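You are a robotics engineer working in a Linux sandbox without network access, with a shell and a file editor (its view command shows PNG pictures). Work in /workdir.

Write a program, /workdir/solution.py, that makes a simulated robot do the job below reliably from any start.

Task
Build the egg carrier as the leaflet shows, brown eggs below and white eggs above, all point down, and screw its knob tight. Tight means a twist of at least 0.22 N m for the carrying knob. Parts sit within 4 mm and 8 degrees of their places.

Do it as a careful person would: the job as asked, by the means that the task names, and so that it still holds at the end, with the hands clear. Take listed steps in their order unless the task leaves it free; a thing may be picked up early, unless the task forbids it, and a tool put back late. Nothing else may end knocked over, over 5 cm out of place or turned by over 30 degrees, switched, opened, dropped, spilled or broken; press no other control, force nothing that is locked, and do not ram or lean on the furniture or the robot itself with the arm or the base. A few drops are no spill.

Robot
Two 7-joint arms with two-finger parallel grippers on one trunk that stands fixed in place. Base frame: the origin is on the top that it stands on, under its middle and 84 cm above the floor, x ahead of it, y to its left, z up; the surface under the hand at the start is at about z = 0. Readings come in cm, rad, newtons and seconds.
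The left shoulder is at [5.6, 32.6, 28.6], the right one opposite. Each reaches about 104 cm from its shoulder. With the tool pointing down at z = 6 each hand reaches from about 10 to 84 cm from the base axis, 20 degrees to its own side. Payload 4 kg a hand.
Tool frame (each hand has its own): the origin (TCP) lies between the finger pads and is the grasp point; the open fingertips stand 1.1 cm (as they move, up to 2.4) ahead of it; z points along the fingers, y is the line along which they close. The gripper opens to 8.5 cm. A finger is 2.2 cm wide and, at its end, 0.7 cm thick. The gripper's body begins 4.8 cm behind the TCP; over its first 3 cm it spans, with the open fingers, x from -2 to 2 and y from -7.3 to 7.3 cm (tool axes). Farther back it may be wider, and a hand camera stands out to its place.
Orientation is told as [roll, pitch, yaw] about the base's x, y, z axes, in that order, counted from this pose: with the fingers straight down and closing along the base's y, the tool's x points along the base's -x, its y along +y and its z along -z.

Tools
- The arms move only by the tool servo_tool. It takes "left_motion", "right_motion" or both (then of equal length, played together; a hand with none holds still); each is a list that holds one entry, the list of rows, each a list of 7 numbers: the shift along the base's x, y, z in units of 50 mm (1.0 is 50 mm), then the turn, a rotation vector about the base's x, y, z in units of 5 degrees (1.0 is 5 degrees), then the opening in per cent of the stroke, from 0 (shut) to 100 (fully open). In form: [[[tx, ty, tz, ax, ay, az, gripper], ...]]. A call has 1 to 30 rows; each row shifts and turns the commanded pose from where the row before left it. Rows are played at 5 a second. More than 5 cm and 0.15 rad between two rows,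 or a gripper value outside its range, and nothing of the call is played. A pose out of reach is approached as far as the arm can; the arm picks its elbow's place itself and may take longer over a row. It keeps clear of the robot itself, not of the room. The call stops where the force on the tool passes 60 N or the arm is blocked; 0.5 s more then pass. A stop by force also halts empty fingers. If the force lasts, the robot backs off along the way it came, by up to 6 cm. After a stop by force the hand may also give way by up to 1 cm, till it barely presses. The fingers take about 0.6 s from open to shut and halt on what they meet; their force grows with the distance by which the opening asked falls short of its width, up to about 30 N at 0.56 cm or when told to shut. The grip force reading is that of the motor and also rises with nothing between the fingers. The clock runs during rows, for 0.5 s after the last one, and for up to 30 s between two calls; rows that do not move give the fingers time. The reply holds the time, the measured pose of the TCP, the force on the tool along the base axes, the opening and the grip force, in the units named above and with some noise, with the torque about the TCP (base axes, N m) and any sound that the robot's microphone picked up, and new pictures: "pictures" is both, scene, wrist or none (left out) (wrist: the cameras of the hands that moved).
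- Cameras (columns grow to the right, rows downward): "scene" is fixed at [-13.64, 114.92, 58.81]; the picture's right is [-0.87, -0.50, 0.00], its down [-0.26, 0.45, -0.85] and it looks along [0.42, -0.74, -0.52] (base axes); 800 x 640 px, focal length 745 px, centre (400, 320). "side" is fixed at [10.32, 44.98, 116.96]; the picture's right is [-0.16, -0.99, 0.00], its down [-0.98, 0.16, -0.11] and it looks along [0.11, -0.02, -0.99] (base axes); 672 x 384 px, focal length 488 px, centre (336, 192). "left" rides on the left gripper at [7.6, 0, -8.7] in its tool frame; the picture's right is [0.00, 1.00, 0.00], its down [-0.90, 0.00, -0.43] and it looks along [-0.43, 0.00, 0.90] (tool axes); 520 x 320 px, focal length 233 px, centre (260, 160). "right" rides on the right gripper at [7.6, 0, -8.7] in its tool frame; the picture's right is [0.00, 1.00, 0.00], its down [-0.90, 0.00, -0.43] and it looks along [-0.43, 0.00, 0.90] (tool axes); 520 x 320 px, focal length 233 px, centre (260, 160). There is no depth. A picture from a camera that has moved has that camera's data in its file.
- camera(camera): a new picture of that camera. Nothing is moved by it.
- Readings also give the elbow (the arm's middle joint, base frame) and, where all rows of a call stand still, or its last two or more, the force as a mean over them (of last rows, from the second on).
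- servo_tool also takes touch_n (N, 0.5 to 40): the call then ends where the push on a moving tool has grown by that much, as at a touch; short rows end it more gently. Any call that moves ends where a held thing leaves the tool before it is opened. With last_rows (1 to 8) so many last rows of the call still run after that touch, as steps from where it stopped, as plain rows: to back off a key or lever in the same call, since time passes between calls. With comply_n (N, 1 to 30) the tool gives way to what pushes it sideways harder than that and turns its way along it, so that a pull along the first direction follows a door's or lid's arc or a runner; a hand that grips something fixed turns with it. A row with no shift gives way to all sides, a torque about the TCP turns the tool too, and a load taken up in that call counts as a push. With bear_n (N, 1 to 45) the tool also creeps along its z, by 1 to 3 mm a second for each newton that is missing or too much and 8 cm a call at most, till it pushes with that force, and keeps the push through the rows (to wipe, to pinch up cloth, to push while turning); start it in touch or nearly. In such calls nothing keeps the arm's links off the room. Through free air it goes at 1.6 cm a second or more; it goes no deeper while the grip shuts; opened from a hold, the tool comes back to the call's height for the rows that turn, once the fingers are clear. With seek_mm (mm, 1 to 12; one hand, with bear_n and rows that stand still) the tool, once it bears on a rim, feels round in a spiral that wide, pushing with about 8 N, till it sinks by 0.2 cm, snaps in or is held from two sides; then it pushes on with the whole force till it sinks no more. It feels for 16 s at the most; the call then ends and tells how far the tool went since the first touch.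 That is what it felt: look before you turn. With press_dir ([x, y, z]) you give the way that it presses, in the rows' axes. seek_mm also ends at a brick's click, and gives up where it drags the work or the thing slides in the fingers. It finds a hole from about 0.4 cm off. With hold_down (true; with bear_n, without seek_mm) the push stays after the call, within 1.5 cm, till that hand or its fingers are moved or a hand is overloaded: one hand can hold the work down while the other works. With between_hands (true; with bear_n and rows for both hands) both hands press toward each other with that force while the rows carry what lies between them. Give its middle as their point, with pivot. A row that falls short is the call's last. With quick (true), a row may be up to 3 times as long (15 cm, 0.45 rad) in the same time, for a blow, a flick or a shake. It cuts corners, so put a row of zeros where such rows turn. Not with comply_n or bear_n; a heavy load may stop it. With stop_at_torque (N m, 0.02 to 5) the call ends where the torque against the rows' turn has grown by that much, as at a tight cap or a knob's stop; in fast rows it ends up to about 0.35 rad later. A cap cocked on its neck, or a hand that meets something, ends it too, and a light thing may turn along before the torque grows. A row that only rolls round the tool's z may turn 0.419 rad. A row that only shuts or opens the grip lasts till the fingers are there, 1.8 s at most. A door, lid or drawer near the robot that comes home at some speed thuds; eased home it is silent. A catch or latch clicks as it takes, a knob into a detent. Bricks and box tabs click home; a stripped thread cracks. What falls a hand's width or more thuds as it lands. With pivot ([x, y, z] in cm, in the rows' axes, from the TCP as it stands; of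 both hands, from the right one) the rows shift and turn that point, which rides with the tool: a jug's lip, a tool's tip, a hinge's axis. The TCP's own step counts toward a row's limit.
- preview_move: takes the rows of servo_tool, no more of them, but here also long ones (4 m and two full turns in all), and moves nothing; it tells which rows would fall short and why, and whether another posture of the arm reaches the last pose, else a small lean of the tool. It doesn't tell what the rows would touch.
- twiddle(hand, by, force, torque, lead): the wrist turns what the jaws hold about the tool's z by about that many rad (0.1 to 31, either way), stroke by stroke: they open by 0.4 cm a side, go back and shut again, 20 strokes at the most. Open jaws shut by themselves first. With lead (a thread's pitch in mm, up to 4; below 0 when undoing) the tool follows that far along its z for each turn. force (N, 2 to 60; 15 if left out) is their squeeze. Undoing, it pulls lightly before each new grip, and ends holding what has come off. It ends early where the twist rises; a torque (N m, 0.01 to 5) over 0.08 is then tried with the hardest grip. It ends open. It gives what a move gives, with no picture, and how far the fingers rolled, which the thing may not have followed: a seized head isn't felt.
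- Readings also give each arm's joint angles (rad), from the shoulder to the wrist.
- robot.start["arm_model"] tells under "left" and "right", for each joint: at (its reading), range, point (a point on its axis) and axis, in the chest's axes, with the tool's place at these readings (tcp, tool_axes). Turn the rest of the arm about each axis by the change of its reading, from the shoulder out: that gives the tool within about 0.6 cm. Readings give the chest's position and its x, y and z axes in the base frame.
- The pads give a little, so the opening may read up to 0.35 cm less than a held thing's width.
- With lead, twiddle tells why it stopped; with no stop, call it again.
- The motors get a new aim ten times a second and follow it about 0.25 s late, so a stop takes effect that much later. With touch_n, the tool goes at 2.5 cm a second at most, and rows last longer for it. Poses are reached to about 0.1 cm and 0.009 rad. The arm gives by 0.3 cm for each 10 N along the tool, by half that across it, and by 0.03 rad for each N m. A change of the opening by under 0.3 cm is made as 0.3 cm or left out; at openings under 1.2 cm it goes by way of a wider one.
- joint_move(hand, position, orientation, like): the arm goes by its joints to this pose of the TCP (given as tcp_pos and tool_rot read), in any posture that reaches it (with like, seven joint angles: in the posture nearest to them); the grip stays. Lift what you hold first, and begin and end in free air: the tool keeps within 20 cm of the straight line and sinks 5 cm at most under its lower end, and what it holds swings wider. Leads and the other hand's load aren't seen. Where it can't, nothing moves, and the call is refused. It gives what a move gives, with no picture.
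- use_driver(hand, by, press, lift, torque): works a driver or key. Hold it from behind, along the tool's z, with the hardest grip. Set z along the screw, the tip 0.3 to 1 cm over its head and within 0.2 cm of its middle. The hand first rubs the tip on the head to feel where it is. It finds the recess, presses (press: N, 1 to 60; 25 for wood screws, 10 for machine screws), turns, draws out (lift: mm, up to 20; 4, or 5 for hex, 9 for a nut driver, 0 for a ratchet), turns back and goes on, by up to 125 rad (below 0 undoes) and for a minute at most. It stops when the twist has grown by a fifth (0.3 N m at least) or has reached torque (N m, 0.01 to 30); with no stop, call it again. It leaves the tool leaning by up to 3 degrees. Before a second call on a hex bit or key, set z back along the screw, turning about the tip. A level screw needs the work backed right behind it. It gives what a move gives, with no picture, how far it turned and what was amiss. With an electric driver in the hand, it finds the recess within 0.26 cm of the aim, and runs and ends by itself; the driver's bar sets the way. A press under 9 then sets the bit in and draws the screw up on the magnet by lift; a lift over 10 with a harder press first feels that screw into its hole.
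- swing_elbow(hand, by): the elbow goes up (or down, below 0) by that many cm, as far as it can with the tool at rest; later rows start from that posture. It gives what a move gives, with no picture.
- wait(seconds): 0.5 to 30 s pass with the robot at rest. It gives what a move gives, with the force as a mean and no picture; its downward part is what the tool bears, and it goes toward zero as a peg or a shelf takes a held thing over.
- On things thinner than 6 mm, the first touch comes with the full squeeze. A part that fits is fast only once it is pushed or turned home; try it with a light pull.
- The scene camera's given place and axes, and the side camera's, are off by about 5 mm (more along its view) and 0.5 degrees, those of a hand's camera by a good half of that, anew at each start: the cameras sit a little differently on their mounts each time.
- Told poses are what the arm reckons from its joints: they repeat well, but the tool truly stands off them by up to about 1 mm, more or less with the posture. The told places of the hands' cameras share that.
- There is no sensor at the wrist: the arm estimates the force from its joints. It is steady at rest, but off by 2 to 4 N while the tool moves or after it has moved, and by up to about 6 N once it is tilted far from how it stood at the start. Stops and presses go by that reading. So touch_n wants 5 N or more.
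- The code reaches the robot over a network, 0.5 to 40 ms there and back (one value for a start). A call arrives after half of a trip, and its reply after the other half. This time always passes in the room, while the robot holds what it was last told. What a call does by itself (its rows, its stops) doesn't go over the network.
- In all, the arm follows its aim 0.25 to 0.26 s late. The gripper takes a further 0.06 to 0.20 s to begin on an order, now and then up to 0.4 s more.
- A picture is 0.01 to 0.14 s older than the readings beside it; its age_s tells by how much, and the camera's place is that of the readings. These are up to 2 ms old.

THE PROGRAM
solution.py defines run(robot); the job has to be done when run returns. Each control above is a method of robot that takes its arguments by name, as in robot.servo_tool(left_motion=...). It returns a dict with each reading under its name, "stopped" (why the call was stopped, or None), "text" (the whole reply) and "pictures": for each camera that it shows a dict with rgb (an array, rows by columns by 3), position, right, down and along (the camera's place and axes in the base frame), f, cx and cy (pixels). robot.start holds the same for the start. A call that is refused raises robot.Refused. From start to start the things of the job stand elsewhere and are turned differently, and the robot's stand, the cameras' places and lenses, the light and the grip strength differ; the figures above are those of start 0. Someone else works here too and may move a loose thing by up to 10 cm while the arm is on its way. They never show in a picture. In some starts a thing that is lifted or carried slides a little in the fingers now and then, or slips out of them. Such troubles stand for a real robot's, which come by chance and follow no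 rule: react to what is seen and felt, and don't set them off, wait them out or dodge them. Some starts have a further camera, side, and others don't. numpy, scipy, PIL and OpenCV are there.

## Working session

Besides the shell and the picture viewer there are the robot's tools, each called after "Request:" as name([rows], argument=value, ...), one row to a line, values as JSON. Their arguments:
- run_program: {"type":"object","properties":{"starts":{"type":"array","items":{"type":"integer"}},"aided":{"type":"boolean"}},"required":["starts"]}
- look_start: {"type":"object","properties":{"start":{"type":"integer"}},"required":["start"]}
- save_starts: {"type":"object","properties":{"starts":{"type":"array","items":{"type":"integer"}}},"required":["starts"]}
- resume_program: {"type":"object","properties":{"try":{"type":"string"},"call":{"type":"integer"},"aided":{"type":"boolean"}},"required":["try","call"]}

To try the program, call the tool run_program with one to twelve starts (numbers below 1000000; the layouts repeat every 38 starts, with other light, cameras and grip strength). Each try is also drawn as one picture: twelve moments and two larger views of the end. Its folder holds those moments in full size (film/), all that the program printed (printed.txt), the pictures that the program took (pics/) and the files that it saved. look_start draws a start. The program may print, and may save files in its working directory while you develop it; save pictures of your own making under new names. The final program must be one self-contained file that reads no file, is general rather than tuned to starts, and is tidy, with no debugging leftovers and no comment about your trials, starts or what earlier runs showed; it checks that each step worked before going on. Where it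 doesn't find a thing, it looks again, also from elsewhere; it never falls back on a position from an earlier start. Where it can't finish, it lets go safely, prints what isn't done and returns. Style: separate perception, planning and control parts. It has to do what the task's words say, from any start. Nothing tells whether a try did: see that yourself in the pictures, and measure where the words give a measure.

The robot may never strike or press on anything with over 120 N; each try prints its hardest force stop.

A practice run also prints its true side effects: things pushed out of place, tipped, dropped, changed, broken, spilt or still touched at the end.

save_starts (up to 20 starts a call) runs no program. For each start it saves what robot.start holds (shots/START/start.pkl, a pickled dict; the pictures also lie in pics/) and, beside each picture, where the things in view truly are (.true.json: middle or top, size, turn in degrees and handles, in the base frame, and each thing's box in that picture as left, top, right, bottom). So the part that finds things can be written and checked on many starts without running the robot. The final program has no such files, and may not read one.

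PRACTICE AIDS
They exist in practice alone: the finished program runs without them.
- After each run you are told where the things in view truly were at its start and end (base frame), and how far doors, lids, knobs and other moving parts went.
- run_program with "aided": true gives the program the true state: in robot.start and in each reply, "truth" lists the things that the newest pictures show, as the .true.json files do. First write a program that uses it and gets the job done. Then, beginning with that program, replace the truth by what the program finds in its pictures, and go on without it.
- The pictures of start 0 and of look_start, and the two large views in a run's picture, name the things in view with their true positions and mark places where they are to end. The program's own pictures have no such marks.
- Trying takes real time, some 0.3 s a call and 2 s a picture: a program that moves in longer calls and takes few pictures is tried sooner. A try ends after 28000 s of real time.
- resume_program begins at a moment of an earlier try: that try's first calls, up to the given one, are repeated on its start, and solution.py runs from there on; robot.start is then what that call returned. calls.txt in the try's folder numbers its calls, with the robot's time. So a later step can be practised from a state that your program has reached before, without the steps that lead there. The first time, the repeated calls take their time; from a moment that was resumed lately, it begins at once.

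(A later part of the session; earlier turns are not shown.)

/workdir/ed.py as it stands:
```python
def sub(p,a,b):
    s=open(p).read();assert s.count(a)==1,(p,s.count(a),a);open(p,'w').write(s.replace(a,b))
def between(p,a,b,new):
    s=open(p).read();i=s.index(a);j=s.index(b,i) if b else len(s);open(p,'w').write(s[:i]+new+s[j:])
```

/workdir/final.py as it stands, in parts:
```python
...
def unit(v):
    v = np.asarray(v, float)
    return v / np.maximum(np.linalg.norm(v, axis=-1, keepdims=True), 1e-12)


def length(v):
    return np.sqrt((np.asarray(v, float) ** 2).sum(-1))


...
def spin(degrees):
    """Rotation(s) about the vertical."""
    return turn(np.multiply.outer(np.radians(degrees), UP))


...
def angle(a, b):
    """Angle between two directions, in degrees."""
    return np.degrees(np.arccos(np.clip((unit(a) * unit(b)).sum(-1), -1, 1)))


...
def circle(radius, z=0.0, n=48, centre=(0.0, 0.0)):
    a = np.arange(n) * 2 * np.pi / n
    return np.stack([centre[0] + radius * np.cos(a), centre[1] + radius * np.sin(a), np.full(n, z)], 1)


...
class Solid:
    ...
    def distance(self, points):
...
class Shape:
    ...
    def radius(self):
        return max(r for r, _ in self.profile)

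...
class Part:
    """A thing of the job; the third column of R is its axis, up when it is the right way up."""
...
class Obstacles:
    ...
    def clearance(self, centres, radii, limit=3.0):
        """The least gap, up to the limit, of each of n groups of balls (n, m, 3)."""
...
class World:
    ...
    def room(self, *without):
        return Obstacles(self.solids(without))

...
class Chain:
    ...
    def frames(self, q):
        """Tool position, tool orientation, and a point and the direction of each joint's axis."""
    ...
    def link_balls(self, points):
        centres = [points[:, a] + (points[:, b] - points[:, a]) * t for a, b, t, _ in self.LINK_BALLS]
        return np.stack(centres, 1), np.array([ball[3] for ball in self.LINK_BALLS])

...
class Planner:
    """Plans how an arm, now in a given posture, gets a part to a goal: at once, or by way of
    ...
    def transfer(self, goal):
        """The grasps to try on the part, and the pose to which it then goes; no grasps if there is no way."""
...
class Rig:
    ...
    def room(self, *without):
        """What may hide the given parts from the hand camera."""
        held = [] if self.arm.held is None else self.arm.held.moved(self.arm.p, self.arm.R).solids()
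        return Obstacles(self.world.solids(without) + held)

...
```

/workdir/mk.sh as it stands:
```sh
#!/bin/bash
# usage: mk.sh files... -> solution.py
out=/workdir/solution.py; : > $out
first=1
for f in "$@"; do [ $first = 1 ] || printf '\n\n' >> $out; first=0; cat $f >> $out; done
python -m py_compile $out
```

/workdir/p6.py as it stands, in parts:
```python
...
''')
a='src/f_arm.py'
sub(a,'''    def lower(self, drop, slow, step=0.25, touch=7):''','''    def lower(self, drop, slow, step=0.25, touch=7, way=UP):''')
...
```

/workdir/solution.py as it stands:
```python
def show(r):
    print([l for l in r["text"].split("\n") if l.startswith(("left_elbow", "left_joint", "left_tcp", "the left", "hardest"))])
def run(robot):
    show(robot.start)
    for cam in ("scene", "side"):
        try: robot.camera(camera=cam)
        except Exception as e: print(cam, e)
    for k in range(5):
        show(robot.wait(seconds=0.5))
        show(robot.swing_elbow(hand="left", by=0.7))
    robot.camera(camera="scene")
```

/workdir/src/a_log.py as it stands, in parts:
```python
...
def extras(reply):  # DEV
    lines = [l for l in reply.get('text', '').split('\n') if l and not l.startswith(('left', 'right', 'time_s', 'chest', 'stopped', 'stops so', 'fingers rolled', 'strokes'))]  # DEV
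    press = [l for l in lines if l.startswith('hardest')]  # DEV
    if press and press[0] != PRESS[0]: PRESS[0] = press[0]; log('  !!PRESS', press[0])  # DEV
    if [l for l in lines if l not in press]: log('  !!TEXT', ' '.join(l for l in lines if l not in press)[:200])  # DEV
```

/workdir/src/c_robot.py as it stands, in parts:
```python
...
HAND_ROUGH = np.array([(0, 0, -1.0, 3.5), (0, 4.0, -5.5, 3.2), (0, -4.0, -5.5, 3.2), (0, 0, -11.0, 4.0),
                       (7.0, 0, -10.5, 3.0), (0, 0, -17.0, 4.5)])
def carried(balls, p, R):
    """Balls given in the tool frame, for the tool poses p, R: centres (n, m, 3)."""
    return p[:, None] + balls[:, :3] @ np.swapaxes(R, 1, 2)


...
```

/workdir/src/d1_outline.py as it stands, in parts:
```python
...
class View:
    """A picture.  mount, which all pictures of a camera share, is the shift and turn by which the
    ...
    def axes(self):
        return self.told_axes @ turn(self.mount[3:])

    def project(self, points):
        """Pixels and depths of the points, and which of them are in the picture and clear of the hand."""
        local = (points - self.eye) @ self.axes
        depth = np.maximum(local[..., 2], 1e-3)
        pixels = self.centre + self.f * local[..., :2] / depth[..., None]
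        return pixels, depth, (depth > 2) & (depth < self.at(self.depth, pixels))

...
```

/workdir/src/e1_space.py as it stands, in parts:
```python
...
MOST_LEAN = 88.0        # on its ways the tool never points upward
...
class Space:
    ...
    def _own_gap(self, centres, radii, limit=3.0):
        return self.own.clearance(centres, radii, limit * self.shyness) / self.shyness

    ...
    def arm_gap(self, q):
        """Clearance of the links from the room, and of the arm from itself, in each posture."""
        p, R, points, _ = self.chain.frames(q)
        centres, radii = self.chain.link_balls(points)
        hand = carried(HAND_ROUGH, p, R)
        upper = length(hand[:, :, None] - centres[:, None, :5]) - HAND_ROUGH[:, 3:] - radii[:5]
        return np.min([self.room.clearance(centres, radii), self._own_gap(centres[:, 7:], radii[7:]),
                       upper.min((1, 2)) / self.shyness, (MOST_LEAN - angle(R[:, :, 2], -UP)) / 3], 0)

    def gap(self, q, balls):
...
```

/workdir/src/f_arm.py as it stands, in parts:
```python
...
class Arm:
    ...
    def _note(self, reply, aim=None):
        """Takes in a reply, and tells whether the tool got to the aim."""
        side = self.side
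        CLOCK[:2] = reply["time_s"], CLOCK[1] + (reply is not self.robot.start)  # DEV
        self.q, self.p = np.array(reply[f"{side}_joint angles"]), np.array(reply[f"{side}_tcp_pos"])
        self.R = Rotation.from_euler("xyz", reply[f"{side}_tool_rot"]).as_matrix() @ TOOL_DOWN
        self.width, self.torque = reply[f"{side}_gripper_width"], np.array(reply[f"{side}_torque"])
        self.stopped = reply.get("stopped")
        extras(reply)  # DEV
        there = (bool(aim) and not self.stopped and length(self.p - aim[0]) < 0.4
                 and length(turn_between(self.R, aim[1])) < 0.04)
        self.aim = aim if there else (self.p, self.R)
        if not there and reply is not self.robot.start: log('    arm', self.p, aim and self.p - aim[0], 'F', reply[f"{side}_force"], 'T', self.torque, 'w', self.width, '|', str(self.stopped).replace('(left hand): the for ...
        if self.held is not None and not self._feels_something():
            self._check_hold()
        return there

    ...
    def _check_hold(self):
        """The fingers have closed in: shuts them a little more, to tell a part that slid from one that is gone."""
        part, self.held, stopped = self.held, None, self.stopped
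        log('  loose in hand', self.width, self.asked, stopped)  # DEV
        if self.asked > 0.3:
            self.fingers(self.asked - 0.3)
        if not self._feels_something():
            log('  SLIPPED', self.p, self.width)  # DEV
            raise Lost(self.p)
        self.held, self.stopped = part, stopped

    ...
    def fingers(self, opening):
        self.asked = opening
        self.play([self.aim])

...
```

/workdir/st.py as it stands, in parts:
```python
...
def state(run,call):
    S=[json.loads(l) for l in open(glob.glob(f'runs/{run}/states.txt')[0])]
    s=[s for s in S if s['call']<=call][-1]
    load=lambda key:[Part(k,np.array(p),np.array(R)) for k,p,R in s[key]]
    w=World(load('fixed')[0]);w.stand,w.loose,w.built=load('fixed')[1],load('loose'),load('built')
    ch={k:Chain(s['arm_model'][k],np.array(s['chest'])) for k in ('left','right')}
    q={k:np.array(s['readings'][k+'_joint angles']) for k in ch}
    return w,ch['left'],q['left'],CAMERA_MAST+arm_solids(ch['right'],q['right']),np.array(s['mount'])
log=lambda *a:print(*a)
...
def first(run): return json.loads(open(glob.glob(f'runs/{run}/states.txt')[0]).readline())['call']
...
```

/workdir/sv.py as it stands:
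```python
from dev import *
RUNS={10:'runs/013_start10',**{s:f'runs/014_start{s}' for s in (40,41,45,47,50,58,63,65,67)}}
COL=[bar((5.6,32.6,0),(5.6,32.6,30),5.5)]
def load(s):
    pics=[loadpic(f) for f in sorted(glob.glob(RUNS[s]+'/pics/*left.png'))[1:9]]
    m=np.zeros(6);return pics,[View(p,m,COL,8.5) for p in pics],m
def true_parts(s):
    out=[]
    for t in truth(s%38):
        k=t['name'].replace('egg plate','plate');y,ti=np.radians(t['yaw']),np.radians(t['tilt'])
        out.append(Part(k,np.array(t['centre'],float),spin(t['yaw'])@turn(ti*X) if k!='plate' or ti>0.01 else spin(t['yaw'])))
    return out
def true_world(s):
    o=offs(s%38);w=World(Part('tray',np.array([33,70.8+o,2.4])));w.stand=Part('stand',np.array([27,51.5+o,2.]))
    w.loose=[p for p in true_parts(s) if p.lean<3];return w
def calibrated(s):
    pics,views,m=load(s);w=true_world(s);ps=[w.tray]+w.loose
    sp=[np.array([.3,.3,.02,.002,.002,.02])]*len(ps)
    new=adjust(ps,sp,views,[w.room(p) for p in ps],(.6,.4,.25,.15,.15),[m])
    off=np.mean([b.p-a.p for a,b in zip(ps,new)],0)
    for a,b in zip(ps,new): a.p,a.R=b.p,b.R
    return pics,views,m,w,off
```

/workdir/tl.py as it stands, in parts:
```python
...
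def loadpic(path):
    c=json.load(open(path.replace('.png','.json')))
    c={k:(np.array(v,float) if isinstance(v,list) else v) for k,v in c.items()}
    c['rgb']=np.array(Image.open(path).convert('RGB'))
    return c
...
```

Request:
resume_program(try="028_start324", call=550, aided=true)

```text
start 324: the program ran to its end; ended at 1068 s after 13 calls; force stops 0; side effects: none; picture: runs/029_start324/film.png
truly, at the start (base frame, cm): short spacer middle [33.6, 19.2, 2.4], turned -59.0 degrees; egg plate middle [22.4, 21.3, 2.5], turned -90.0 degrees; brown egg middle [8.5, 47.7, 2.1], turned -147.0 degrees; brown egg middle [24.0, 70.8, 4.6], turned -90.0 degrees; brown egg middle [24.0, 64.8, 4.6], turned -90.0 degrees; brown egg middle [30.0, 76.8, 4.6], turned -90.0 degrees; brown egg middle [30.0, 70.8, 4.6], turned -90.0 degrees; brown egg middle [30.0, 64.8, 4.6], turned -90.0 degrees; long spacer middle [44.3, 26.5, 3.5], turned -30.0 degrees; egg plate middle [21.3, 2.4, 2.5], turned -96.0 degrees; white egg middle [36.0, 76.8, 4.6], turned -90.0 degrees; white egg middle [55.0, 67.4, 2.3], turned -83.0 degrees; white egg middle [36.0, 64.8, 4.6], turned -90.0 degrees; white egg middle [42.0, 76.8, 4.6], turned -90.0 degrees; white egg middle [42.0, 70.8, 4.6], turned -90.0 degrees; white egg middle [42.0, 64.8, 4.6], turned -90.0 degrees
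truly, at the end (base frame, cm): egg plate middle [27.0, 51.4, 5.7], turned -30.0 degrees; brown egg middle [22.4, 48.8, 6.0], turned -71.0 degrees; brown egg middle [22.4, 54.1, 6.0], turned -151.0 degrees; brown egg middle [27.0, 56.7, 6.0], turned -81.0 degrees; brown egg middle [31.6, 54.1, 6.1], turned 142.0 degrees; long spacer middle [44.7, 25.8, 2.4], turned 83.0 degrees; egg plate middle [26.9, 51.5, 12.1], turned 91.0 degrees; white egg middle [27.0, 46.2, 12.5], turned 58.0 degrees; white egg middle [30.7, 0.0, 3.5], turned 8.0 degrees; white egg middle [22.4, 48.8, 12.4], turned 134.0 degrees; white egg middle [22.3, 54.1, 12.4], turned 150.0 degrees; white egg middle [26.9, 56.8, 12.4], turned -156.0 degrees; white egg middle [31.5, 54.2, 12.5], turned -165.0 degrees; guard disc middle [41.8, 51.8, 2.5], turned -90.0 degrees; carrying knob middle [46.9, 11.7, 3.2], turned 64.0 degrees; washing-up liquid middle [53.0, -1.0, 11.3], turned -90.0 degrees
[]
['left_tcp_pos: [31.76, 1.47, 4.07]', 'left_joint angles: [-0.499, 1.632, -1.18, 1.84, 0.382, 0.74, 1.67]', 'left_elbow: [42.5, 53.9, 26.58]', 'the left upper arm leant on something, up to 11 N']
['left_tcp_pos: [31.64, 1.42, 4.07]', 'left_joint angles: [-0.489, 1.607, -1.148, 1.84, 0.323, 0.726, 1.724]', 'left_elbow: [42.7, 53.49, 27.59]', 'the left upper arm leant on something, up to 10 N']
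['left_tcp_pos: [31.64, 1.43, 4.07]', 'left_joint angles: [-0.489, 1.607, -1.148, 1.84, 0.323, 0.726, 1.724]', 'left_elbow: [42.7, 53.49, 27.59]']
['left_tcp_pos: [31.65, 1.43, 4.07]', 'left_joint angles: [-0.48, 1.587, -1.122, 1.84, 0.272, 0.717, 1.772]', 'left_elbow: [42.89, 53.21, 28.51]']
['left_tcp_pos: [31.64, 1.43, 4.07]', 'left_joint angles: [-0.48, 1.587, -1.122, 1.84, 0.274, 0.717, 1.77]', 'left_elbow: [42.89, 53.21, 28.51]']
['left_tcp_pos: [31.64, 1.43, 4.08]', 'left_joint angles: [-0.469, 1.562, -1.094, 1.841, 0.218, 0.71, 1.822]', 'left_elbow: [43.1, 52.79, 29.5]']
['left_tcp_pos: [31.64, 1.43, 4.07]', 'left_joint angles: [-0.469, 1.564, -1.094, 1.841, 0.218, 0.71, 1.822]', 'left_elbow: [43.1, 52.79, 29.5]']
['left_tcp_pos: [31.64, 1.43, 4.07]', 'left_joint angles: [-0.456, 1.534, -1.059, 1.841, 0.148, 0.703, 1.885]', 'left_elbow: [43.4, 52.31, 30.6]']
['left_tcp_pos: [31.64, 1.43, 4.07]', 'left_joint angles: [-0.456, 1.536, -1.059, 1.841, 0.148, 0.703, 1.885]', 'left_elbow: [43.4, 52.31, 30.6]']
['left_tcp_pos: [31.64, 1.43, 4.07]', 'left_joint angles: [-0.443, 1.513, -1.031, 1.841, 0.094, 0.7, 1.936]', 'left_elbow: [43.49, 51.78, 31.5]']
```

```bash
cd /workdir; ./mk.sh src/*.py; ls runs/029_start324/pics; python - <<'E'
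from st import *
import json
w,ch,q,fx,m=state('028_start324',540)
q=np.array([[-0.499, 1.632, -1.18, 1.84, 0.382, 0.74, 1.67]]);p,R,pts,ax=ch.frames(q);c,r=ch.link_balls(pts)
ims=[]
for f in sorted(glob.glob('runs/029_start324/pics/*s[ci][ed]*.png'))[:3]:
    pic=loadpic(f);v=View(pic,np.zeros(6));im=cv2.resize(pic['rgb'],None,fx=1.5,fy=1.5,interpolation=cv2.INTER_CUBIC)
    px,d,_=v.project(c[0])
    for (u,y),dd,rr in zip(px,d,r): cv2.circle(im,(int(u*1.5),int(y*1.5)),int(1.5*v.f*rr/dd),(0,255,0),1)
    u,y=v.project(np.array([[26.9,51.43,21.03]]))[0][0];cv2.circle(im,(int(u*1.5),int(y*1.5)),4,(255,0,0),-1)
    print(f,im.shape);cv2.imwrite('view/b%d.png'%len(ims),im[...,::-1]);ims.append(im)
E
```

```text
605_left.json
605_left.png
606_scene.json
606_scene.png
607_side.json
607_side.png
618_scene.json
618_scene.png
runs/029_start324/pics/606_scene.png (960, 1200, 3)
runs/029_start324/pics/607_side.png (576, 1008, 3)
runs/029_start324/pics/618_scene.png (960, 1200, 3)
```

View /workdir/view/b0.png

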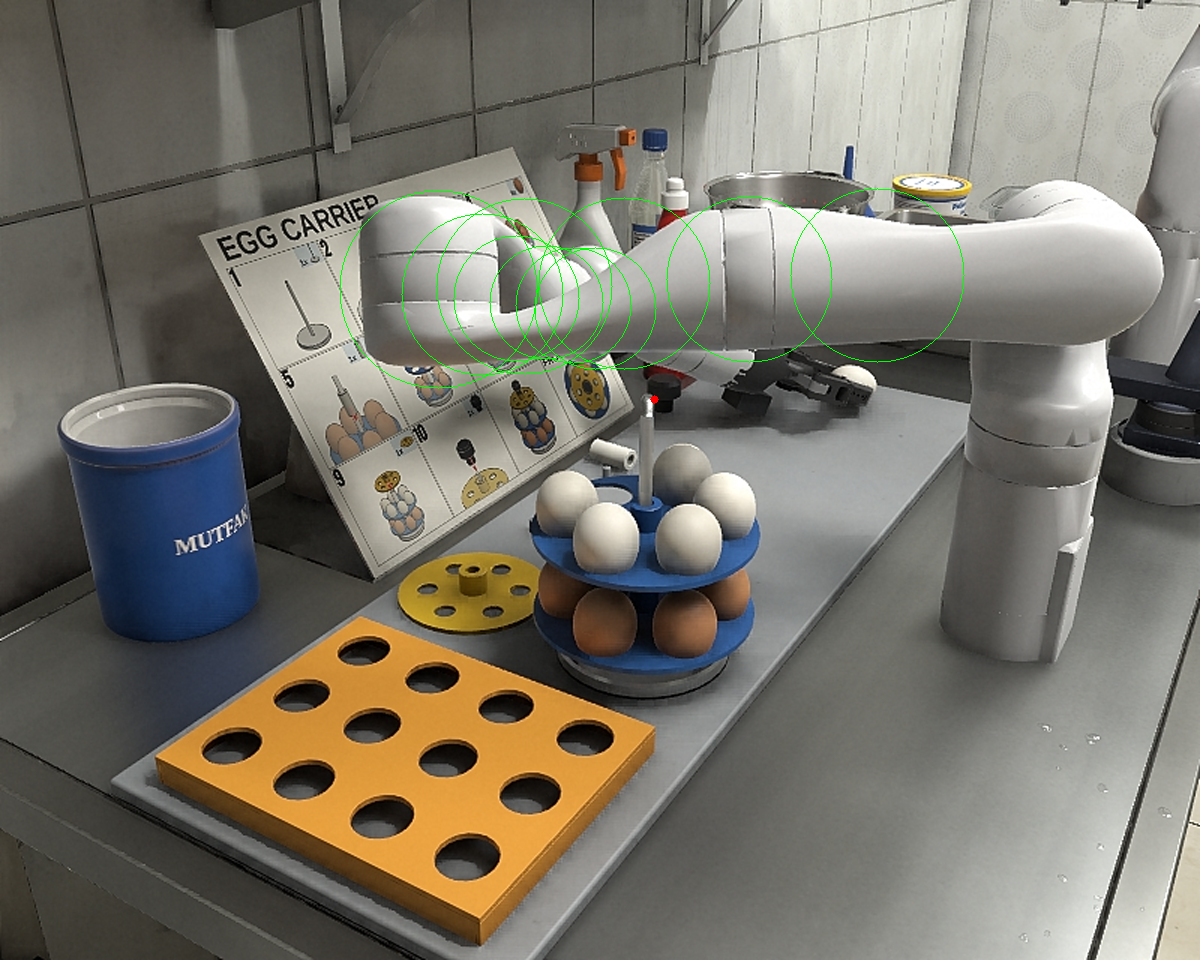

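View /workdir/view/b1.png

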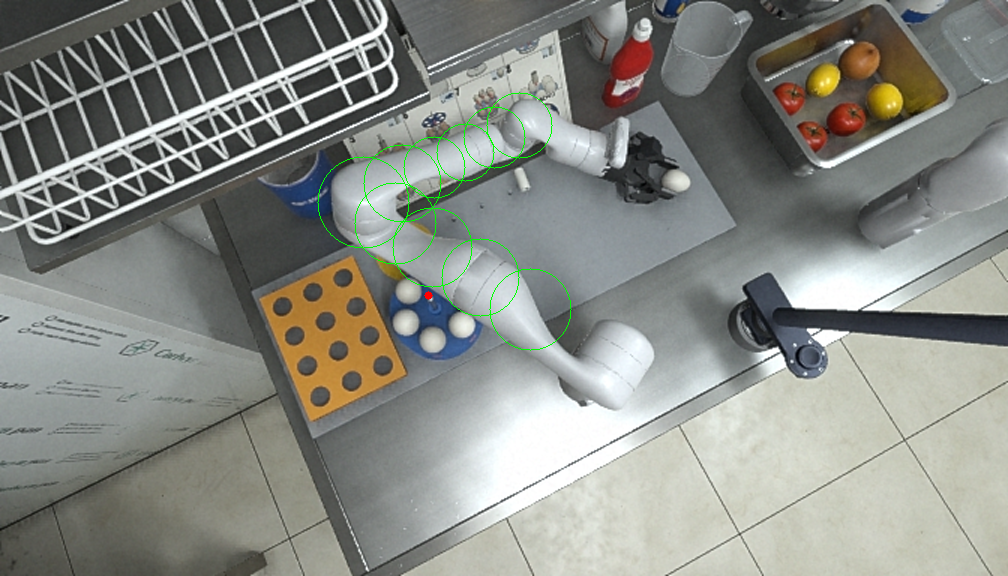

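```bash
cd /workdir && cat > t70.py <<'E'
from st import *
rows=[]
for d in sorted(glob.glob('runs/02[1-8]_*')):
    run=d.split('/')[1]
    if not os.path.exists(d+'/snaps.txt') or not os.path.exists(d+'/states.txt'): continue
    w,ch,q0,fx,m=state(run,first(run))
    top=w.stand.p*(1,1,0)+21*UP
    lean={int(l[1:].split()[0]) for l in open(d+'/log.txt') if 'leant' in l}
    qs=[(s['call'],s['q']) for s in map(json.loads,open(d+'/snaps.txt'))]
    if os.path.exists(d+'/moves.txt'): qs+=[(s['call'],s['got']) for s in map(json.loads,open(d+'/moves.txt')) if s['side']=='left']
    Q=np.array([q for c,q in qs]);p,R,pts,ax=ch.frames(Q)
    for name,a,b in (('upper',1,3),('fore',3,5)):
        u=pts[:,b]-pts[:,a];t=np.clip(((top-pts[:,a])*u).sum(1)/(u*u).sum(1),0,1);dv=top-pts[:,a]-t[:,None]*u;dist=length(dv)
        for k in np.flatnonzero((dist<(11 if name=='upper' else 8))|((np.abs(Q[:,1])>1.55)&(name=='upper'))):
            rows.append((name,dist[k],run,qs[k][0],t[k],abs(Q[k,1]),pts[k,3,2],(unit(dv[k])*ax[k,3]).sum(),any(abs(c-qs[k][0])<=1 for c in lean)))
for r in sorted(rows)[:200]: print('%s d %.1f %s call %d t %.2f q2 %.2f elbow z %.1f hinge %.2f %s'%r)
E
python t70.py | awk '{k=$4" "$1; if(!(k in s)){s[k]=1;print}}' | head -70
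```

```text
fore d 7.7 028_start324 call 63 t 0.57 q2 1.74 elbow z 22.3 hinge 0.43 False
upper d 8.3 028_start324 call 550 t 0.65 q2 1.63 elbow z 26.6 hinge 0.95 True
upper d 8.6 023_start171 call 326 t 0.49 q2 1.54 elbow z 30.7 hinge 1.00 False
upper d 8.8 026_start266 call 624 t 0.66 q2 1.59 elbow z 28.5 hinge 0.98 False
upper d 8.9 025_start235 call 560 t 0.66 q2 1.59 elbow z 28.5 hinge 0.59 False
upper d 9.1 026_start295 call 108 t 0.49 q2 1.51 elbow z 31.7 hinge 0.94 False
upper d 9.4 023_start173 call 292 t 1.00 q2 1.65 elbow z 25.9 hinge 0.14 False
upper d 9.5 021_start143 call 226 t 0.48 q2 1.66 elbow z 25.5 hinge 0.57 False
upper d 9.7 025_start248 call 541 t 0.65 q2 1.57 elbow z 29.4 hinge 0.57 False
upper d 9.7 021_start146 call 393 t 0.52 q2 1.73 elbow z 22.6 hinge 0.39 False
upper d 9.7 021_start121 call 424 t 0.65 q2 1.57 elbow z 29.0 hinge 0.96 False
upper d 9.8 023_start155 call 538 t 1.00 q2 1.55 elbow z 30.2 hinge 0.82 False
upper d 9.8 024_start206 call 298 t 0.65 q2 1.53 elbow z 30.8 hinge 0.84 False
upper d 9.9 023_start175 call 605 t 0.65 q2 1.55 elbow z 30.0 hinge 0.98 False
upper d 10.2 021_start134 call 390 t 0.64 q2 1.56 elbow z 29.7 hinge 0.97 False
upper d 10.7 021_start124 call 48 t 0.47 q2 1.58 elbow z 28.9 hinge 0.73 False
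upper d 10.9 025_start228 call 295 t 0.64 q2 1.51 elbow z 31.5 hinge 0.66 False
upper d 11.1 021_start126 call 277 t 0.50 q2 1.62 elbow z 27.2 hinge 0.57 False
upper d 11.6 023_start188 call 530 t 0.50 q2 1.62 elbow z 27.2 hinge 0.26 False
upper d 11.6 026_start302 call 496 t 0.50 q2 1.59 elbow z 28.5 hinge 0.33 False
upper d 12.4 028_start340 call 551 t 0.49 q2 1.58 elbow z 28.7 hinge 0.28 False
upper d 13.1 028_start327 call 519 t 0.61 q2 1.62 elbow z 27.2 hinge 0.53 False
upper d 13.3 026_start278 call 574 t 0.48 q2 1.58 elbow z 28.8 hinge 0.23 False
upper d 13.5 023_start187 call 276 t 0.41 q2 1.62 elbow z 27.1 hinge 0.47 False
upper d 14.7 026_start285 call 323 t 0.41 q2 1.60 elbow z 28.0 hinge 0.14 False
upper d 15.3 026_start291 call 157 t 0.57 q2 1.61 elbow z 27.4 hinge 0.40 False
upper d 15.4 023_start177 call 173 t 0.58 q2 1.62 elbow z 27.2 hinge 0.40 False
upper d 15.4 025_start215 call 152 t 0.57 q2 1.62 elbow z 27.2 hinge 0.40 False
upper d 20.9 025_start230 call 551 t 0.31 q2 1.76 elbow z 21.3 hinge 0.18 False
upper d 21.3 025_start229 call 596 t 0.12 q2 1.61 elbow z 27.4 hinge 0.37 False
upper d 21.4 028_start339 call 565 t 0.12 q2 1.61 elbow z 27.5 hinge 0.37 False
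upper d 21.4 021_start115 call 471 t 0.12 q2 1.57 elbow z 29.3 hinge 0.34 False
upper d 21.5 025_start224 call 547 t 0.11 q2 1.58 elbow z 28.8 hinge 0.35 False
upper d 21.5 025_start238 call 76 t 0.18 q2 1.62 elbow z 25.7 hinge -0.07 False
upper d 21.8 024_start220 call 133 t 0.00 q2 1.55 elbow z 30.0 hinge 0.44 False
upper d 21.8 026_start280 call 172 t 0.00 q2 1.61 elbow z 27.4 hinge 0.35 False
upper d 21.9 024_start201 call 130 t 0.00 q2 1.60 elbow z 28.0 hinge 0.41 False
upper d 21.9 021_start131 call 138 t 0.00 q2 1.62 elbow z 27.3 hinge 0.36 False
upper d 21.9 021_start128 call 110 t 0.00 q2 1.55 elbow z 30.0 hinge 0.44 False
upper d 21.9 025_start245 call 136 t 0.00 q2 1.59 elbow z 28.2 hinge 0.40 False
upper d 22.0 024_start212 call 112 t 0.00 q2 1.62 elbow z 27.3 hinge 0.43 False
upper d 27.0 023_start189 call 130 t 0.21 q2 1.61 elbow z 27.5 hinge 0.35 False
upper d 27.1 024_start223 call 143 t 0.21 q2 1.61 elbow z 27.5 hinge 0.35 False
upper d 29.4 024_start195 call 95 t 0.00 q2 1.59 elbow z 27.0 hinge -0.26 False
upper d 29.4 025_start241 call 277 t 0.00 q2 1.59 elbow z 27.2 hinge -0.28 False
upper d 29.5 024_start203 call 256 t 0.00 q2 1.59 elbow z 27.1 hinge -0.28 False
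upper d 29.5 024_start208 call 320 t 0.00 q2 1.56 elbow z 28.2 hinge -0.23 False
upper d 29.5 021_start123 call 256 t 0.00 q2 1.58 elbow z 27.5 hinge -0.26 False
upper d 36.6 026_start292 call 75 t 0.00 q2 1.56 elbow z 28.4 hinge -0.32 False
upper d 36.7 023_start178 call 72 t 0.00 q2 1.59 elbow z 27.1 hinge -0.21 False
```

```bash
cd /workdir && cat > t71.py <<'E'
from st import *
rows=[]
for d in sorted(glob.glob('runs/02[1-8]_*')):
    run=d.split('/')[1]
    if not os.path.exists(d+'/snaps.txt') or not os.path.exists(d+'/states.txt'): continue
    w,ch,q0,fx,m=state(run,first(run))
    lean={int(l[1:].split()[0]) for l in open(d+'/log.txt') if 'leant' in l}
    qs=[(s['call'],s['q']) for s in map(json.loads,open(d+'/snaps.txt'))]
    if os.path.exists(d+'/moves.txt'): qs+=[(s['call'],s['got']) for s in map(json.loads,open(d+'/moves.txt')) if s['side']=='left']
    Q=np.array([q for c,q in qs]);p,R,pts,ax=ch.frames(Q)
    K=w.kitchen;sol={'leaflet':K.leaflet,**{f'clutter{i}':s for i,s in enumerate(K.clutter)},**{f'wall{i}':s for i,s in enumerate(K.walls)},'mast':CAMERA_MAST[2],'mastbox':CAMERA_MAST[1]}
    for name,a,b,ts in (('upper',1,3,np.arange(.4,1.01,.1)),('fore',3,5,np.arange(.1,1.01,.1))):
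        C=pts[:,a,None]+ts[:,None]*(pts[:,b]-pts[:,a])[:,None]
        for sn,s in sol.items():
            D=s.distance(C);k,j=np.unravel_index(D.argmin(),D.shape)
            g=unit([s.distance(C[k,j]+0.01*e)-D[k,j] for e in np.eye(3)])
            rows.append((name,D[k,j],sn,run,qs[k][0],ts[j],-g@ax[k,3],any(abs(c-qs[k][0])<=1 for c in lean)))
for nm,lim in (('upper',11.0),('fore',7.8)):
  for r in [r for r in sorted(rows) if r[0]==nm and r[1]<lim][:32]: print('%s d %.1f %s %s call %d t %.1f hinge %.2f %s'%r)
E
python t71.py
```

```text
upper d 4.8 wall1 026_start295 call 103 t 1.0 hinge -0.51 True
upper d 7.9 mast 026_start280 call 538 t 0.8 hinge 0.29 False
upper d 8.0 wall0 026_start295 call 116 t 1.0 hinge -0.97 False
upper d 8.1 wall1 024_start218 call 548 t 1.0 hinge -0.74 False
upper d 8.8 mast 023_start171 call 491 t 1.0 hinge -0.57 False
upper d 8.9 mast 024_start203 call 259 t 0.8 hinge 0.08 False
upper d 8.9 wall2 026_start266 call 619 t 1.0 hinge -0.51 False
upper d 8.9 wall2 026_start295 call 107 t 1.0 hinge -0.24 False
upper d 9.0 mast 025_start221 call 329 t 0.8 hinge -0.10 False
upper d 9.0 mast 025_start241 call 280 t 0.8 hinge 0.08 False
upper d 9.5 wall0 024_start206 call 307 t 1.0 hinge -0.81 False
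upper d 9.6 wall1 023_start179 call 697 t 1.0 hinge -0.77 False
upper d 9.7 mast 025_start229 call 74 t 1.0 hinge -0.31 False
upper d 9.7 mast 024_start220 call 70 t 1.0 hinge -0.24 False
upper d 9.7 wall1 026_start266 call 617 t 1.0 hinge -0.73 False
upper d 9.8 mast 026_start292 call 637 t 1.0 hinge -0.81 False
upper d 9.8 wall0 025_start230 call 545 t 1.0 hinge -0.56 False
upper d 9.8 mast 021_start131 call 478 t 0.8 hinge -0.13 False
upper d 9.9 mast 024_start218 call 37 t 1.0 hinge -0.82 False
upper d 9.9 wall1 025_start228 call 1339 t 1.0 hinge -0.56 False
upper d 9.9 mast 024_start206 call 543 t 0.8 hinge -0.33 False
upper d 9.9 mast 025_start224 call 219 t 0.9 hinge -0.11 False
upper d 9.9 mast 026_start285 call 676 t 0.8 hinge -0.33 False
upper d 9.9 mast 028_start324 call 683 t 0.9 hinge -0.01 False
upper d 10.0 mast 021_start114 call 18 t 1.0 hinge -0.82 False
upper d 10.0 mast 025_start230 call 362 t 0.9 hinge -0.77 False
upper d 10.0 wall0 023_start187 call 270 t 1.0 hinge -0.81 False
upper d 10.0 mast 023_start179 call 37 t 1.0 hinge -0.82 False
upper d 10.1 wall0 028_start340 call 138 t 1.0 hinge 0.80 False
upper d 10.1 wall0 023_start175 call 598 t 1.0 hinge 0.29 False
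upper d 10.2 wall2 023_start171 call 326 t 1.0 hinge -0.50 False
upper d 10.2 mast 025_start248 call 102 t 0.9 hinge -0.37 False
fore d 6.5 wall1 023_start155 call 662 t 1.0 hinge -0.08 False
fore d 6.7 wall0 024_start196 call 485 t 0.6 hinge -0.74 False
fore d 7.0 wall1 025_start221 call 89 t 0.7 hinge -0.46 False
fore d 7.1 wall0 025_start228 call 1339 t 0.6 hinge -0.47 False
fore d 7.1 wall0 025_start241 call 10 t 1.0 hinge -0.67 False
fore d 7.2 wall0 021_start126 call 134 t 1.0 hinge -0.48 False
fore d 7.2 leaflet 023_start188 call 530 t 1.0 hinge 0.18 False
fore d 7.2 wall0 024_start195 call 299 t 0.6 hinge 0.10 False
fore d 7.2 leaflet 026_start302 call 335 t 1.0 hinge -0.35 False
fore d 7.3 wall0 024_start208 call 507 t 1.0 hinge -0.75 False
fore d 7.4 wall0 023_start175 call 598 t 0.6 hinge -0.03 False
fore d 7.4 wall1 026_start295 call 103 t 0.1 hinge -0.30 True
fore d 7.4 wall0 026_start295 call 1073 t 0.7 hinge -0.62 False
fore d 7.5 wall0 026_start266 call 424 t 0.5 hinge -0.94 False
fore d 7.5 wall1 025_start235 call 514 t 0.9 hinge 0.09 False
fore d 7.5 wall0 021_start114 call 298 t 0.5 hinge -0.94 False
fore d 7.6 wall1 021_start121 call 239 t 0.6 hinge 0.59 False
fore d 7.6 wall0 025_start221 call 538 t 0.8 hinge -0.60 False
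fore d 7.6 wall0 023_start177 call 786 t 0.8 hinge -0.57 False
fore d 7.7 wall1 026_start302 call 330 t 0.6 hinge 0.78 False
fore d 7.7 wall0 025_start230 call 157 t 0.7 hinge -0.31 False
fore d 7.8 wall0 025_start235 call 553 t 0.7 hinge 0.34 False
fore d 7.8 wall0 026_start292 call 502 t 1.0 hinge -0.82 False
fore d 7.8 wall0 021_start134 call 354 t 0.9 hinge -0.83 False
fore d 7.8 wall1 022_start118 call 431 t 0.8 hinge 0.12 False
```

```bash
cd /workdir && grep -n "link_balls\|LINK_BALLS" src/*.py | cut -c1-140; cat > t72.py <<'E'
from st import *
H=[]
for d in sorted(glob.glob('runs/02[4-8]_*')):
    run=d.split('/')[1]
    if not os.path.exists(d+'/moves.txt') or not os.path.exists(d+'/states.txt'): continue
    w,ch,q0,fx,m=state(run,first(run))
    M=[s for s in map(json.loads,open(d+'/moves.txt')) if s['side']=='left' and s['held']]
    groups=[]
    for s in M:
        if groups and s['call']==groups[-1][-1]['call']+1: groups[-1].append(s)
        else: groups.append([s])
    for g in groups:
        p=ch.frames(np.array([g[0]['a']]+[s['got'] for s in g]))[0]
        H.append((p[:,2].max(),run,g[0]['call'],g[0]['held'],p[:,0].min(),len(g),sum(s['dt'] for s in g),np.abs(np.array(g[0]['a'])-g[-1]['got']).round(1)))
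z=np.array([h[0] for h in H]);print(len(z),np.percentile(z,[25,50,75,90,95,99]))
for h in sorted(H,key=lambda h:-h[0])[:30]: print('%.0f %s %d %s xmin %.0f n %d t %.0f %s'%h)
E
python t72.py
```

```text
src/c_robot.py:71:    LINK_BALLS = [(1, 3, 0.3, 5.8), (1, 3, 0.5, 5.6), (1, 3, 0.7, 5.8), (1, 3, 0.86, 6.0), (1, 3, 1.0, 6.8),
src/c_robot.py:107:    def link_balls(self, points):
src/c_robot.py:108:        centres = [points[:, a] + (points[:, b] - points[:, a]) * t for a, b, t, _ in self.LINK_BALLS]
src/c_robot.py:109:        return np.stack(centres, 1), np.array([ball[3] for ball in self.LINK_BALLS])
src/e1_space.py:40:        centres, radii = self.chain.link_balls(points)
766 [21.27 25.75 30.15 33.47 35.3  48.08]
94 028_start324 505 white egg xmin -3 n 6 t 12 [0.9 1.4 0.7 0.8 0.6 0.4 1.8]
89 028_start324 512 white egg xmin 2 n 8 t 16 [2.9 0.8 0.1 1.3 0.6 0.4 2.4]
80 025_start248 468 white egg xmin -15 n 13 t 26 [1.8 0.4 0.3 0.5 0.3 0.1 4. ]
58 026_start295 229 brown egg xmin 7 n 9 t 17 [1.4 0.2 0.  0.2 0.7 0.1 1.1]
56 028_start324 170 brown egg xmin 16 n 6 t 16 [0.6 0.1 0.2 0.4 0.1 0.2 2.3]
55 025_start235 193 brown egg xmin 18 n 8 t 17 [0.5 0.1 0.2 0.7 0.3 0.1 2.2]
50 026_start285 288 brown egg xmin 7 n 9 t 17 [2.7 0.7 0.6 0.9 1.  0.9 0.6]
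49 026_start285 564 white egg xmin -3 n 8 t 14 [0.2 1.4 0.  0.1 1.4 0.4 1.1]
47 028_start340 178 brown egg xmin 8 n 10 t 22 [3.  0.1 2.6 0.4 1.4 0.3 2.4]
46 026_start278 256 brown egg xmin -2 n 9 t 15 [0.7 0.  1.1 0.3 1.  0.1 0.7]
45 026_start270 352 white egg xmin -8 n 8 t 17 [0.3 0.  0.  0.4 1.7 0.8 3.7]
43 024_start196 310 plate xmin 16 n 9 t 16 [1.5 0.4 0.9 0.4 0.4 0.2 0.1]
43 026_start295 140 brown egg xmin -2 n 5 t 11 [0.2 0.9 1.8 0.5 0.  0.2 1.2]
42 026_start295 594 white egg xmin 21 n 7 t 12 [0.8 0.1 1.2 0.2 1.1 0.5 0.8]
42 026_start302 128 brown egg xmin 12 n 11 t 19 [3.  0.1 2.6 0.4 1.4 0.3 2.3]
42 024_start195 412 plate xmin 15 n 8 t 16 [1.5 0.3 0.9 0.3 0.3 0.2 0.1]
42 025_start241 308 plate xmin 24 n 6 t 10 [0.  1.3 0.9 0.4 1.4 0.1 0.1]
41 024_start206 307 plate xmin 26 n 6 t 10 [1.8 0.7 0.3 0.3 1.1 0.3 1.4]
39 026_start280 175 brown egg xmin 24 n 6 t 12 [0.8 2.1 2.2 0.5 0.1 0.3 1.6]
38 025_start238 95 plate xmin 17 n 8 t 14 [2.3 1.4 1.5 0.2 2.2 0.2 1.5]
38 024_start214 296 plate xmin 7 n 7 t 12 [1.4 0.2 0.9 0.1 0.4 0.4 0. ]
38 025_start228 401 plate xmin 26 n 7 t 12 [1.7 0.2 0.1 0.4 0.8 0.9 0.4]
38 024_start220 69 short spacer xmin 19 n 8 t 14 [2.3 1.6 1.7 0.4 0.9 0.1 1.1]
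38 028_start324 354 plate xmin 21 n 6 t 12 [1.5 0.4 1.4 0.2 1.  0.2 0. ]
38 025_start248 316 plate xmin 21 n 6 t 11 [1.5 0.4 1.4 0.2 1.  0.2 0.1]
37 026_start270 306 plate xmin 21 n 6 t 11 [1.5 0.4 1.4 0.2 1.1 0.2 0.1]
37 026_start302 305 plate xmin 3 n 6 t 11 [1.8 0.4 0.  0.1 0.5 0.5 0.3]
37 028_start340 352 plate xmin 3 n 6 t 12 [1.8 0.4 0.  0.1 0.5 0.5 0.3]
37 024_start203 286 plate xmin 26 n 5 t 8 [0.1 1.4 1.  0.5 1.5 0.  0.2]
37 026_start285 201 brown egg xmin 19 n 6 t 12 [0.  2.  1.5 0.4 0.1 0.5 1.9]
```

```bash
cd /workdir && cat > t73.py <<'E'
from st import *
import pickle
out={}
for run in sys.argv[2:]:
    S=[json.loads(l) for l in open(glob.glob(f'runs/{run}/states.txt')[0])]
    L=open(f'runs/{run}/log.txt').read()
    for s in S:
        w,ch,q,fx,m=state(run,s['call'])
        mm=re.search(r'\[%d p\d+ [^\]]*\] == PLACE (\D+) \[(.*?)\].*?take (\D+) \[(.*?)\]'%s['call'],L,re.S)
        if not mm: continue
        goal=Part(mm[1],np.array(mm[2].split(),float),spin(HOLES_HEADING));at=np.array(mm[4].split(),float)
        c=[p for p in w.loose if p.kind==goal.kind]
        if not c: continue
        part=min(c,key=lambda p:length(p.p-at))
        if part.lean<15 and part.is_egg and np.random.default_rng(s['call']).random()<.6: continue
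        best=[];log=lambda *a:best.append(a[1][0]) if 'options' in a[0] else None
        Planner.transfer.__globals__['log']=log
        g,t=Planner(w,ch,q,fx,part).transfer(goal);out[run,s['call']]=(part.kind,round(part.lean),best[0],t is goal)
pickle.dump(out,open(sys.argv[1],'wb'))
E
A="026_start295 028_start324 026_start302"; B="028_start340 028_start339 026_start292 026_start266"
(python t73.py /tmp/o1.pkl $A & python t73.py /tmp/o2.pkl $B; wait)
python - <<'E'
from ed import sub
sub('src/c_robot.py','''    LINK_BALLS = [(1, 3, 0.3, 5.8), (1, 3, 0.5, 5.6), (1, 3, 0.7, 5.8), (1, 3, 0.86, 6.0), (1, 3, 1.0, 6.8),
                  (3, 5, 0.22, 6.0), (3, 5, 0.42, 5.0), (3, 5, 0.62, 4.8), (3, 5, 0.82, 5.2), (3, 5, 1.0, 5.7)]
''','''    # Balls that cover the links: how far along each one lies, how far out along the elbow's axis, and its radius.
    UPPER_BALLS = np.array([(0.3, 0, 5.8), (0.5, 0, 5.6), (0.7, 0, 5.8), (0.86, 0, 6.0), (1.0, 0, 6.8),
                            (0.64, 3.4, 5.4), (0.8, 3.6, 5.4), (0.97, 3.2, 5.4)])
    FORE_BALLS = np.array([(0.22, 0, 6.0), (0.42, 0, 5.0), (0.62, 0, 4.8), (0.82, 0, 5.2), (1.0, 0, 5.7)])
''')
sub('src/c_robot.py','''    def link_balls(self, points):
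        centres = [points[:, a] + (points[:, b] - points[:, a]) * t for a, b, t, _ in self.LINK_BALLS]
        return np.stack(centres, 1), np.array([ball[3] for ball in self.LINK_BALLS])
''','''    def link_balls(self, points, axes):
        """Yields the centres and radii of the balls of the upper arm, then those of the forearm."""
        for joint, balls in ((1, self.UPPER_BALLS), (3, self.FORE_BALLS)):
            start, end, hinge = points[:, joint, None], points[:, joint + 2, None], axes[:, 3, None]
            yield start + balls[:, :1] * (end - start) + balls[:, 1:2] * hinge, balls[:, 2]
''')
sub('src/e1_space.py','''        p, R, points, _ = self.chain.frames(q)
        centres, radii = self.chain.link_balls(points)
        hand = carried(HAND_ROUGH, p, R)
        upper = length(hand[:, :, None] - centres[:, None, :5]) - HAND_ROUGH[:, 3:] - radii[:5]
        return np.min([self.room.clearance(centres, radii), self._own_gap(centres[:, 7:], radii[7:]),
                       upper.min((1, 2)) / self.shyness, (MOST_LEAN - angle(R[:, :, 2], -UP)) / 3], 0)
''','''        p, R, points, axes = self.chain.frames(q)
        (upper, upper_radii), (fore, fore_radii) = self.chain.link_balls(points, axes)
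        folded = length(carried(HAND_ROUGH, p, R)[:, :, None] - upper[:, None]) - HAND_ROUGH[:, 3:] - upper_radii
        return np.min([self.room.clearance(upper, upper_radii), self.room.clearance(fore, fore_radii),
                       self._own_gap(fore[:, 2:], fore_radii[2:]), folded.min((1, 2)) / self.shyness,
                       (MOST_LEAN - angle(R[:, :, 2], -UP)) / 3], 0)
''')
E
(python t73.py /tmp/n1.pkl $A & python t73.py /tmp/n2.pkl $B; wait)
python - <<'E'
import pickle
o={**pickle.load(open('/tmp/o1.pkl','rb')),**pickle.load(open('/tmp/o2.pkl','rb'))};n={**pickle.load(open('/tmp/n1.pkl','rb')),**pickle.load(open('/tmp/n2.pkl','rb'))}
print(len(o))
for k in o:
    if abs(o[k][2]-n[k][2])>0.1 or o[k][3]!=n[k][3]: print(k,o[k],n[k])
E
```

```text
100
('028_start324', 524) ('white egg', 111, np.float64(11.725314596699953), False) ('white egg', 111, np.float64(11.885690874958376), False)
('026_start266', 554) ('white egg', 108, np.float64(15.916028352188675), False) ('white egg', 108, np.float64(17.34966523503144), False)
('026_start266', 598) ('white egg', 80, np.float64(7.4075707748904325), True) ('white egg', 80, np.float64(9.446906023926708), True)
<stdin>:5: RuntimeWarning: invalid value encountered in scalar subtract
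```

```bash
cd /workdir && python - <<'E'
from ed import sub
sub('src/f_arm.py','''        extras(reply)  # DEV
''','''        extras(reply)  # DEV
        for incident in re.findall(r"heard: (?:thud|crash).*|.* leant on .*", reply.get("text", "")):
            print(f"At {reply['time_s']:.0f} s, {incident}.")
''')
sub('src/f_arm.py','''            log('  SLIPPED', self.p, self.width)  # DEV
''','''            log('  SLIPPED', self.p, self.width)  # DEV
            print(f"A {part.kind} has left the fingers.")
''')
E
./mk.sh src/*.py && python lint.py; grep -h "TEXT" runs/02[1-8]*/log.txt | sed 's/.*!!TEXT //' | sed 's/[-0-9.]\+/#/g' | sort | uniq -c | sort -rn | head -20; python - <<'E'
import pickle,numpy as np
n={**pickle.load(open('/tmp/n1.pkl','rb')),**pickle.load(open('/tmp/n2.pkl','rb'))}
print([(k,v) for k,v in n.items() if not np.isfinite(v[2])])
E
```

```text
unused []
undefined []
  local unused adjust {'mount'}
2499 lines; over 120: 0 max 120
     52 the left tool went since the first touch: [#, #, #]
      8 the left forearm leant on something, up to # N
      7 the left upper arm leant on something, up to # N
      5 heard: crash
      1 the left wrist leant on something, up to # N
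      1 heard: thud
[(('026_start292', 793), ('white egg', 83, np.float64(inf), True))]
```

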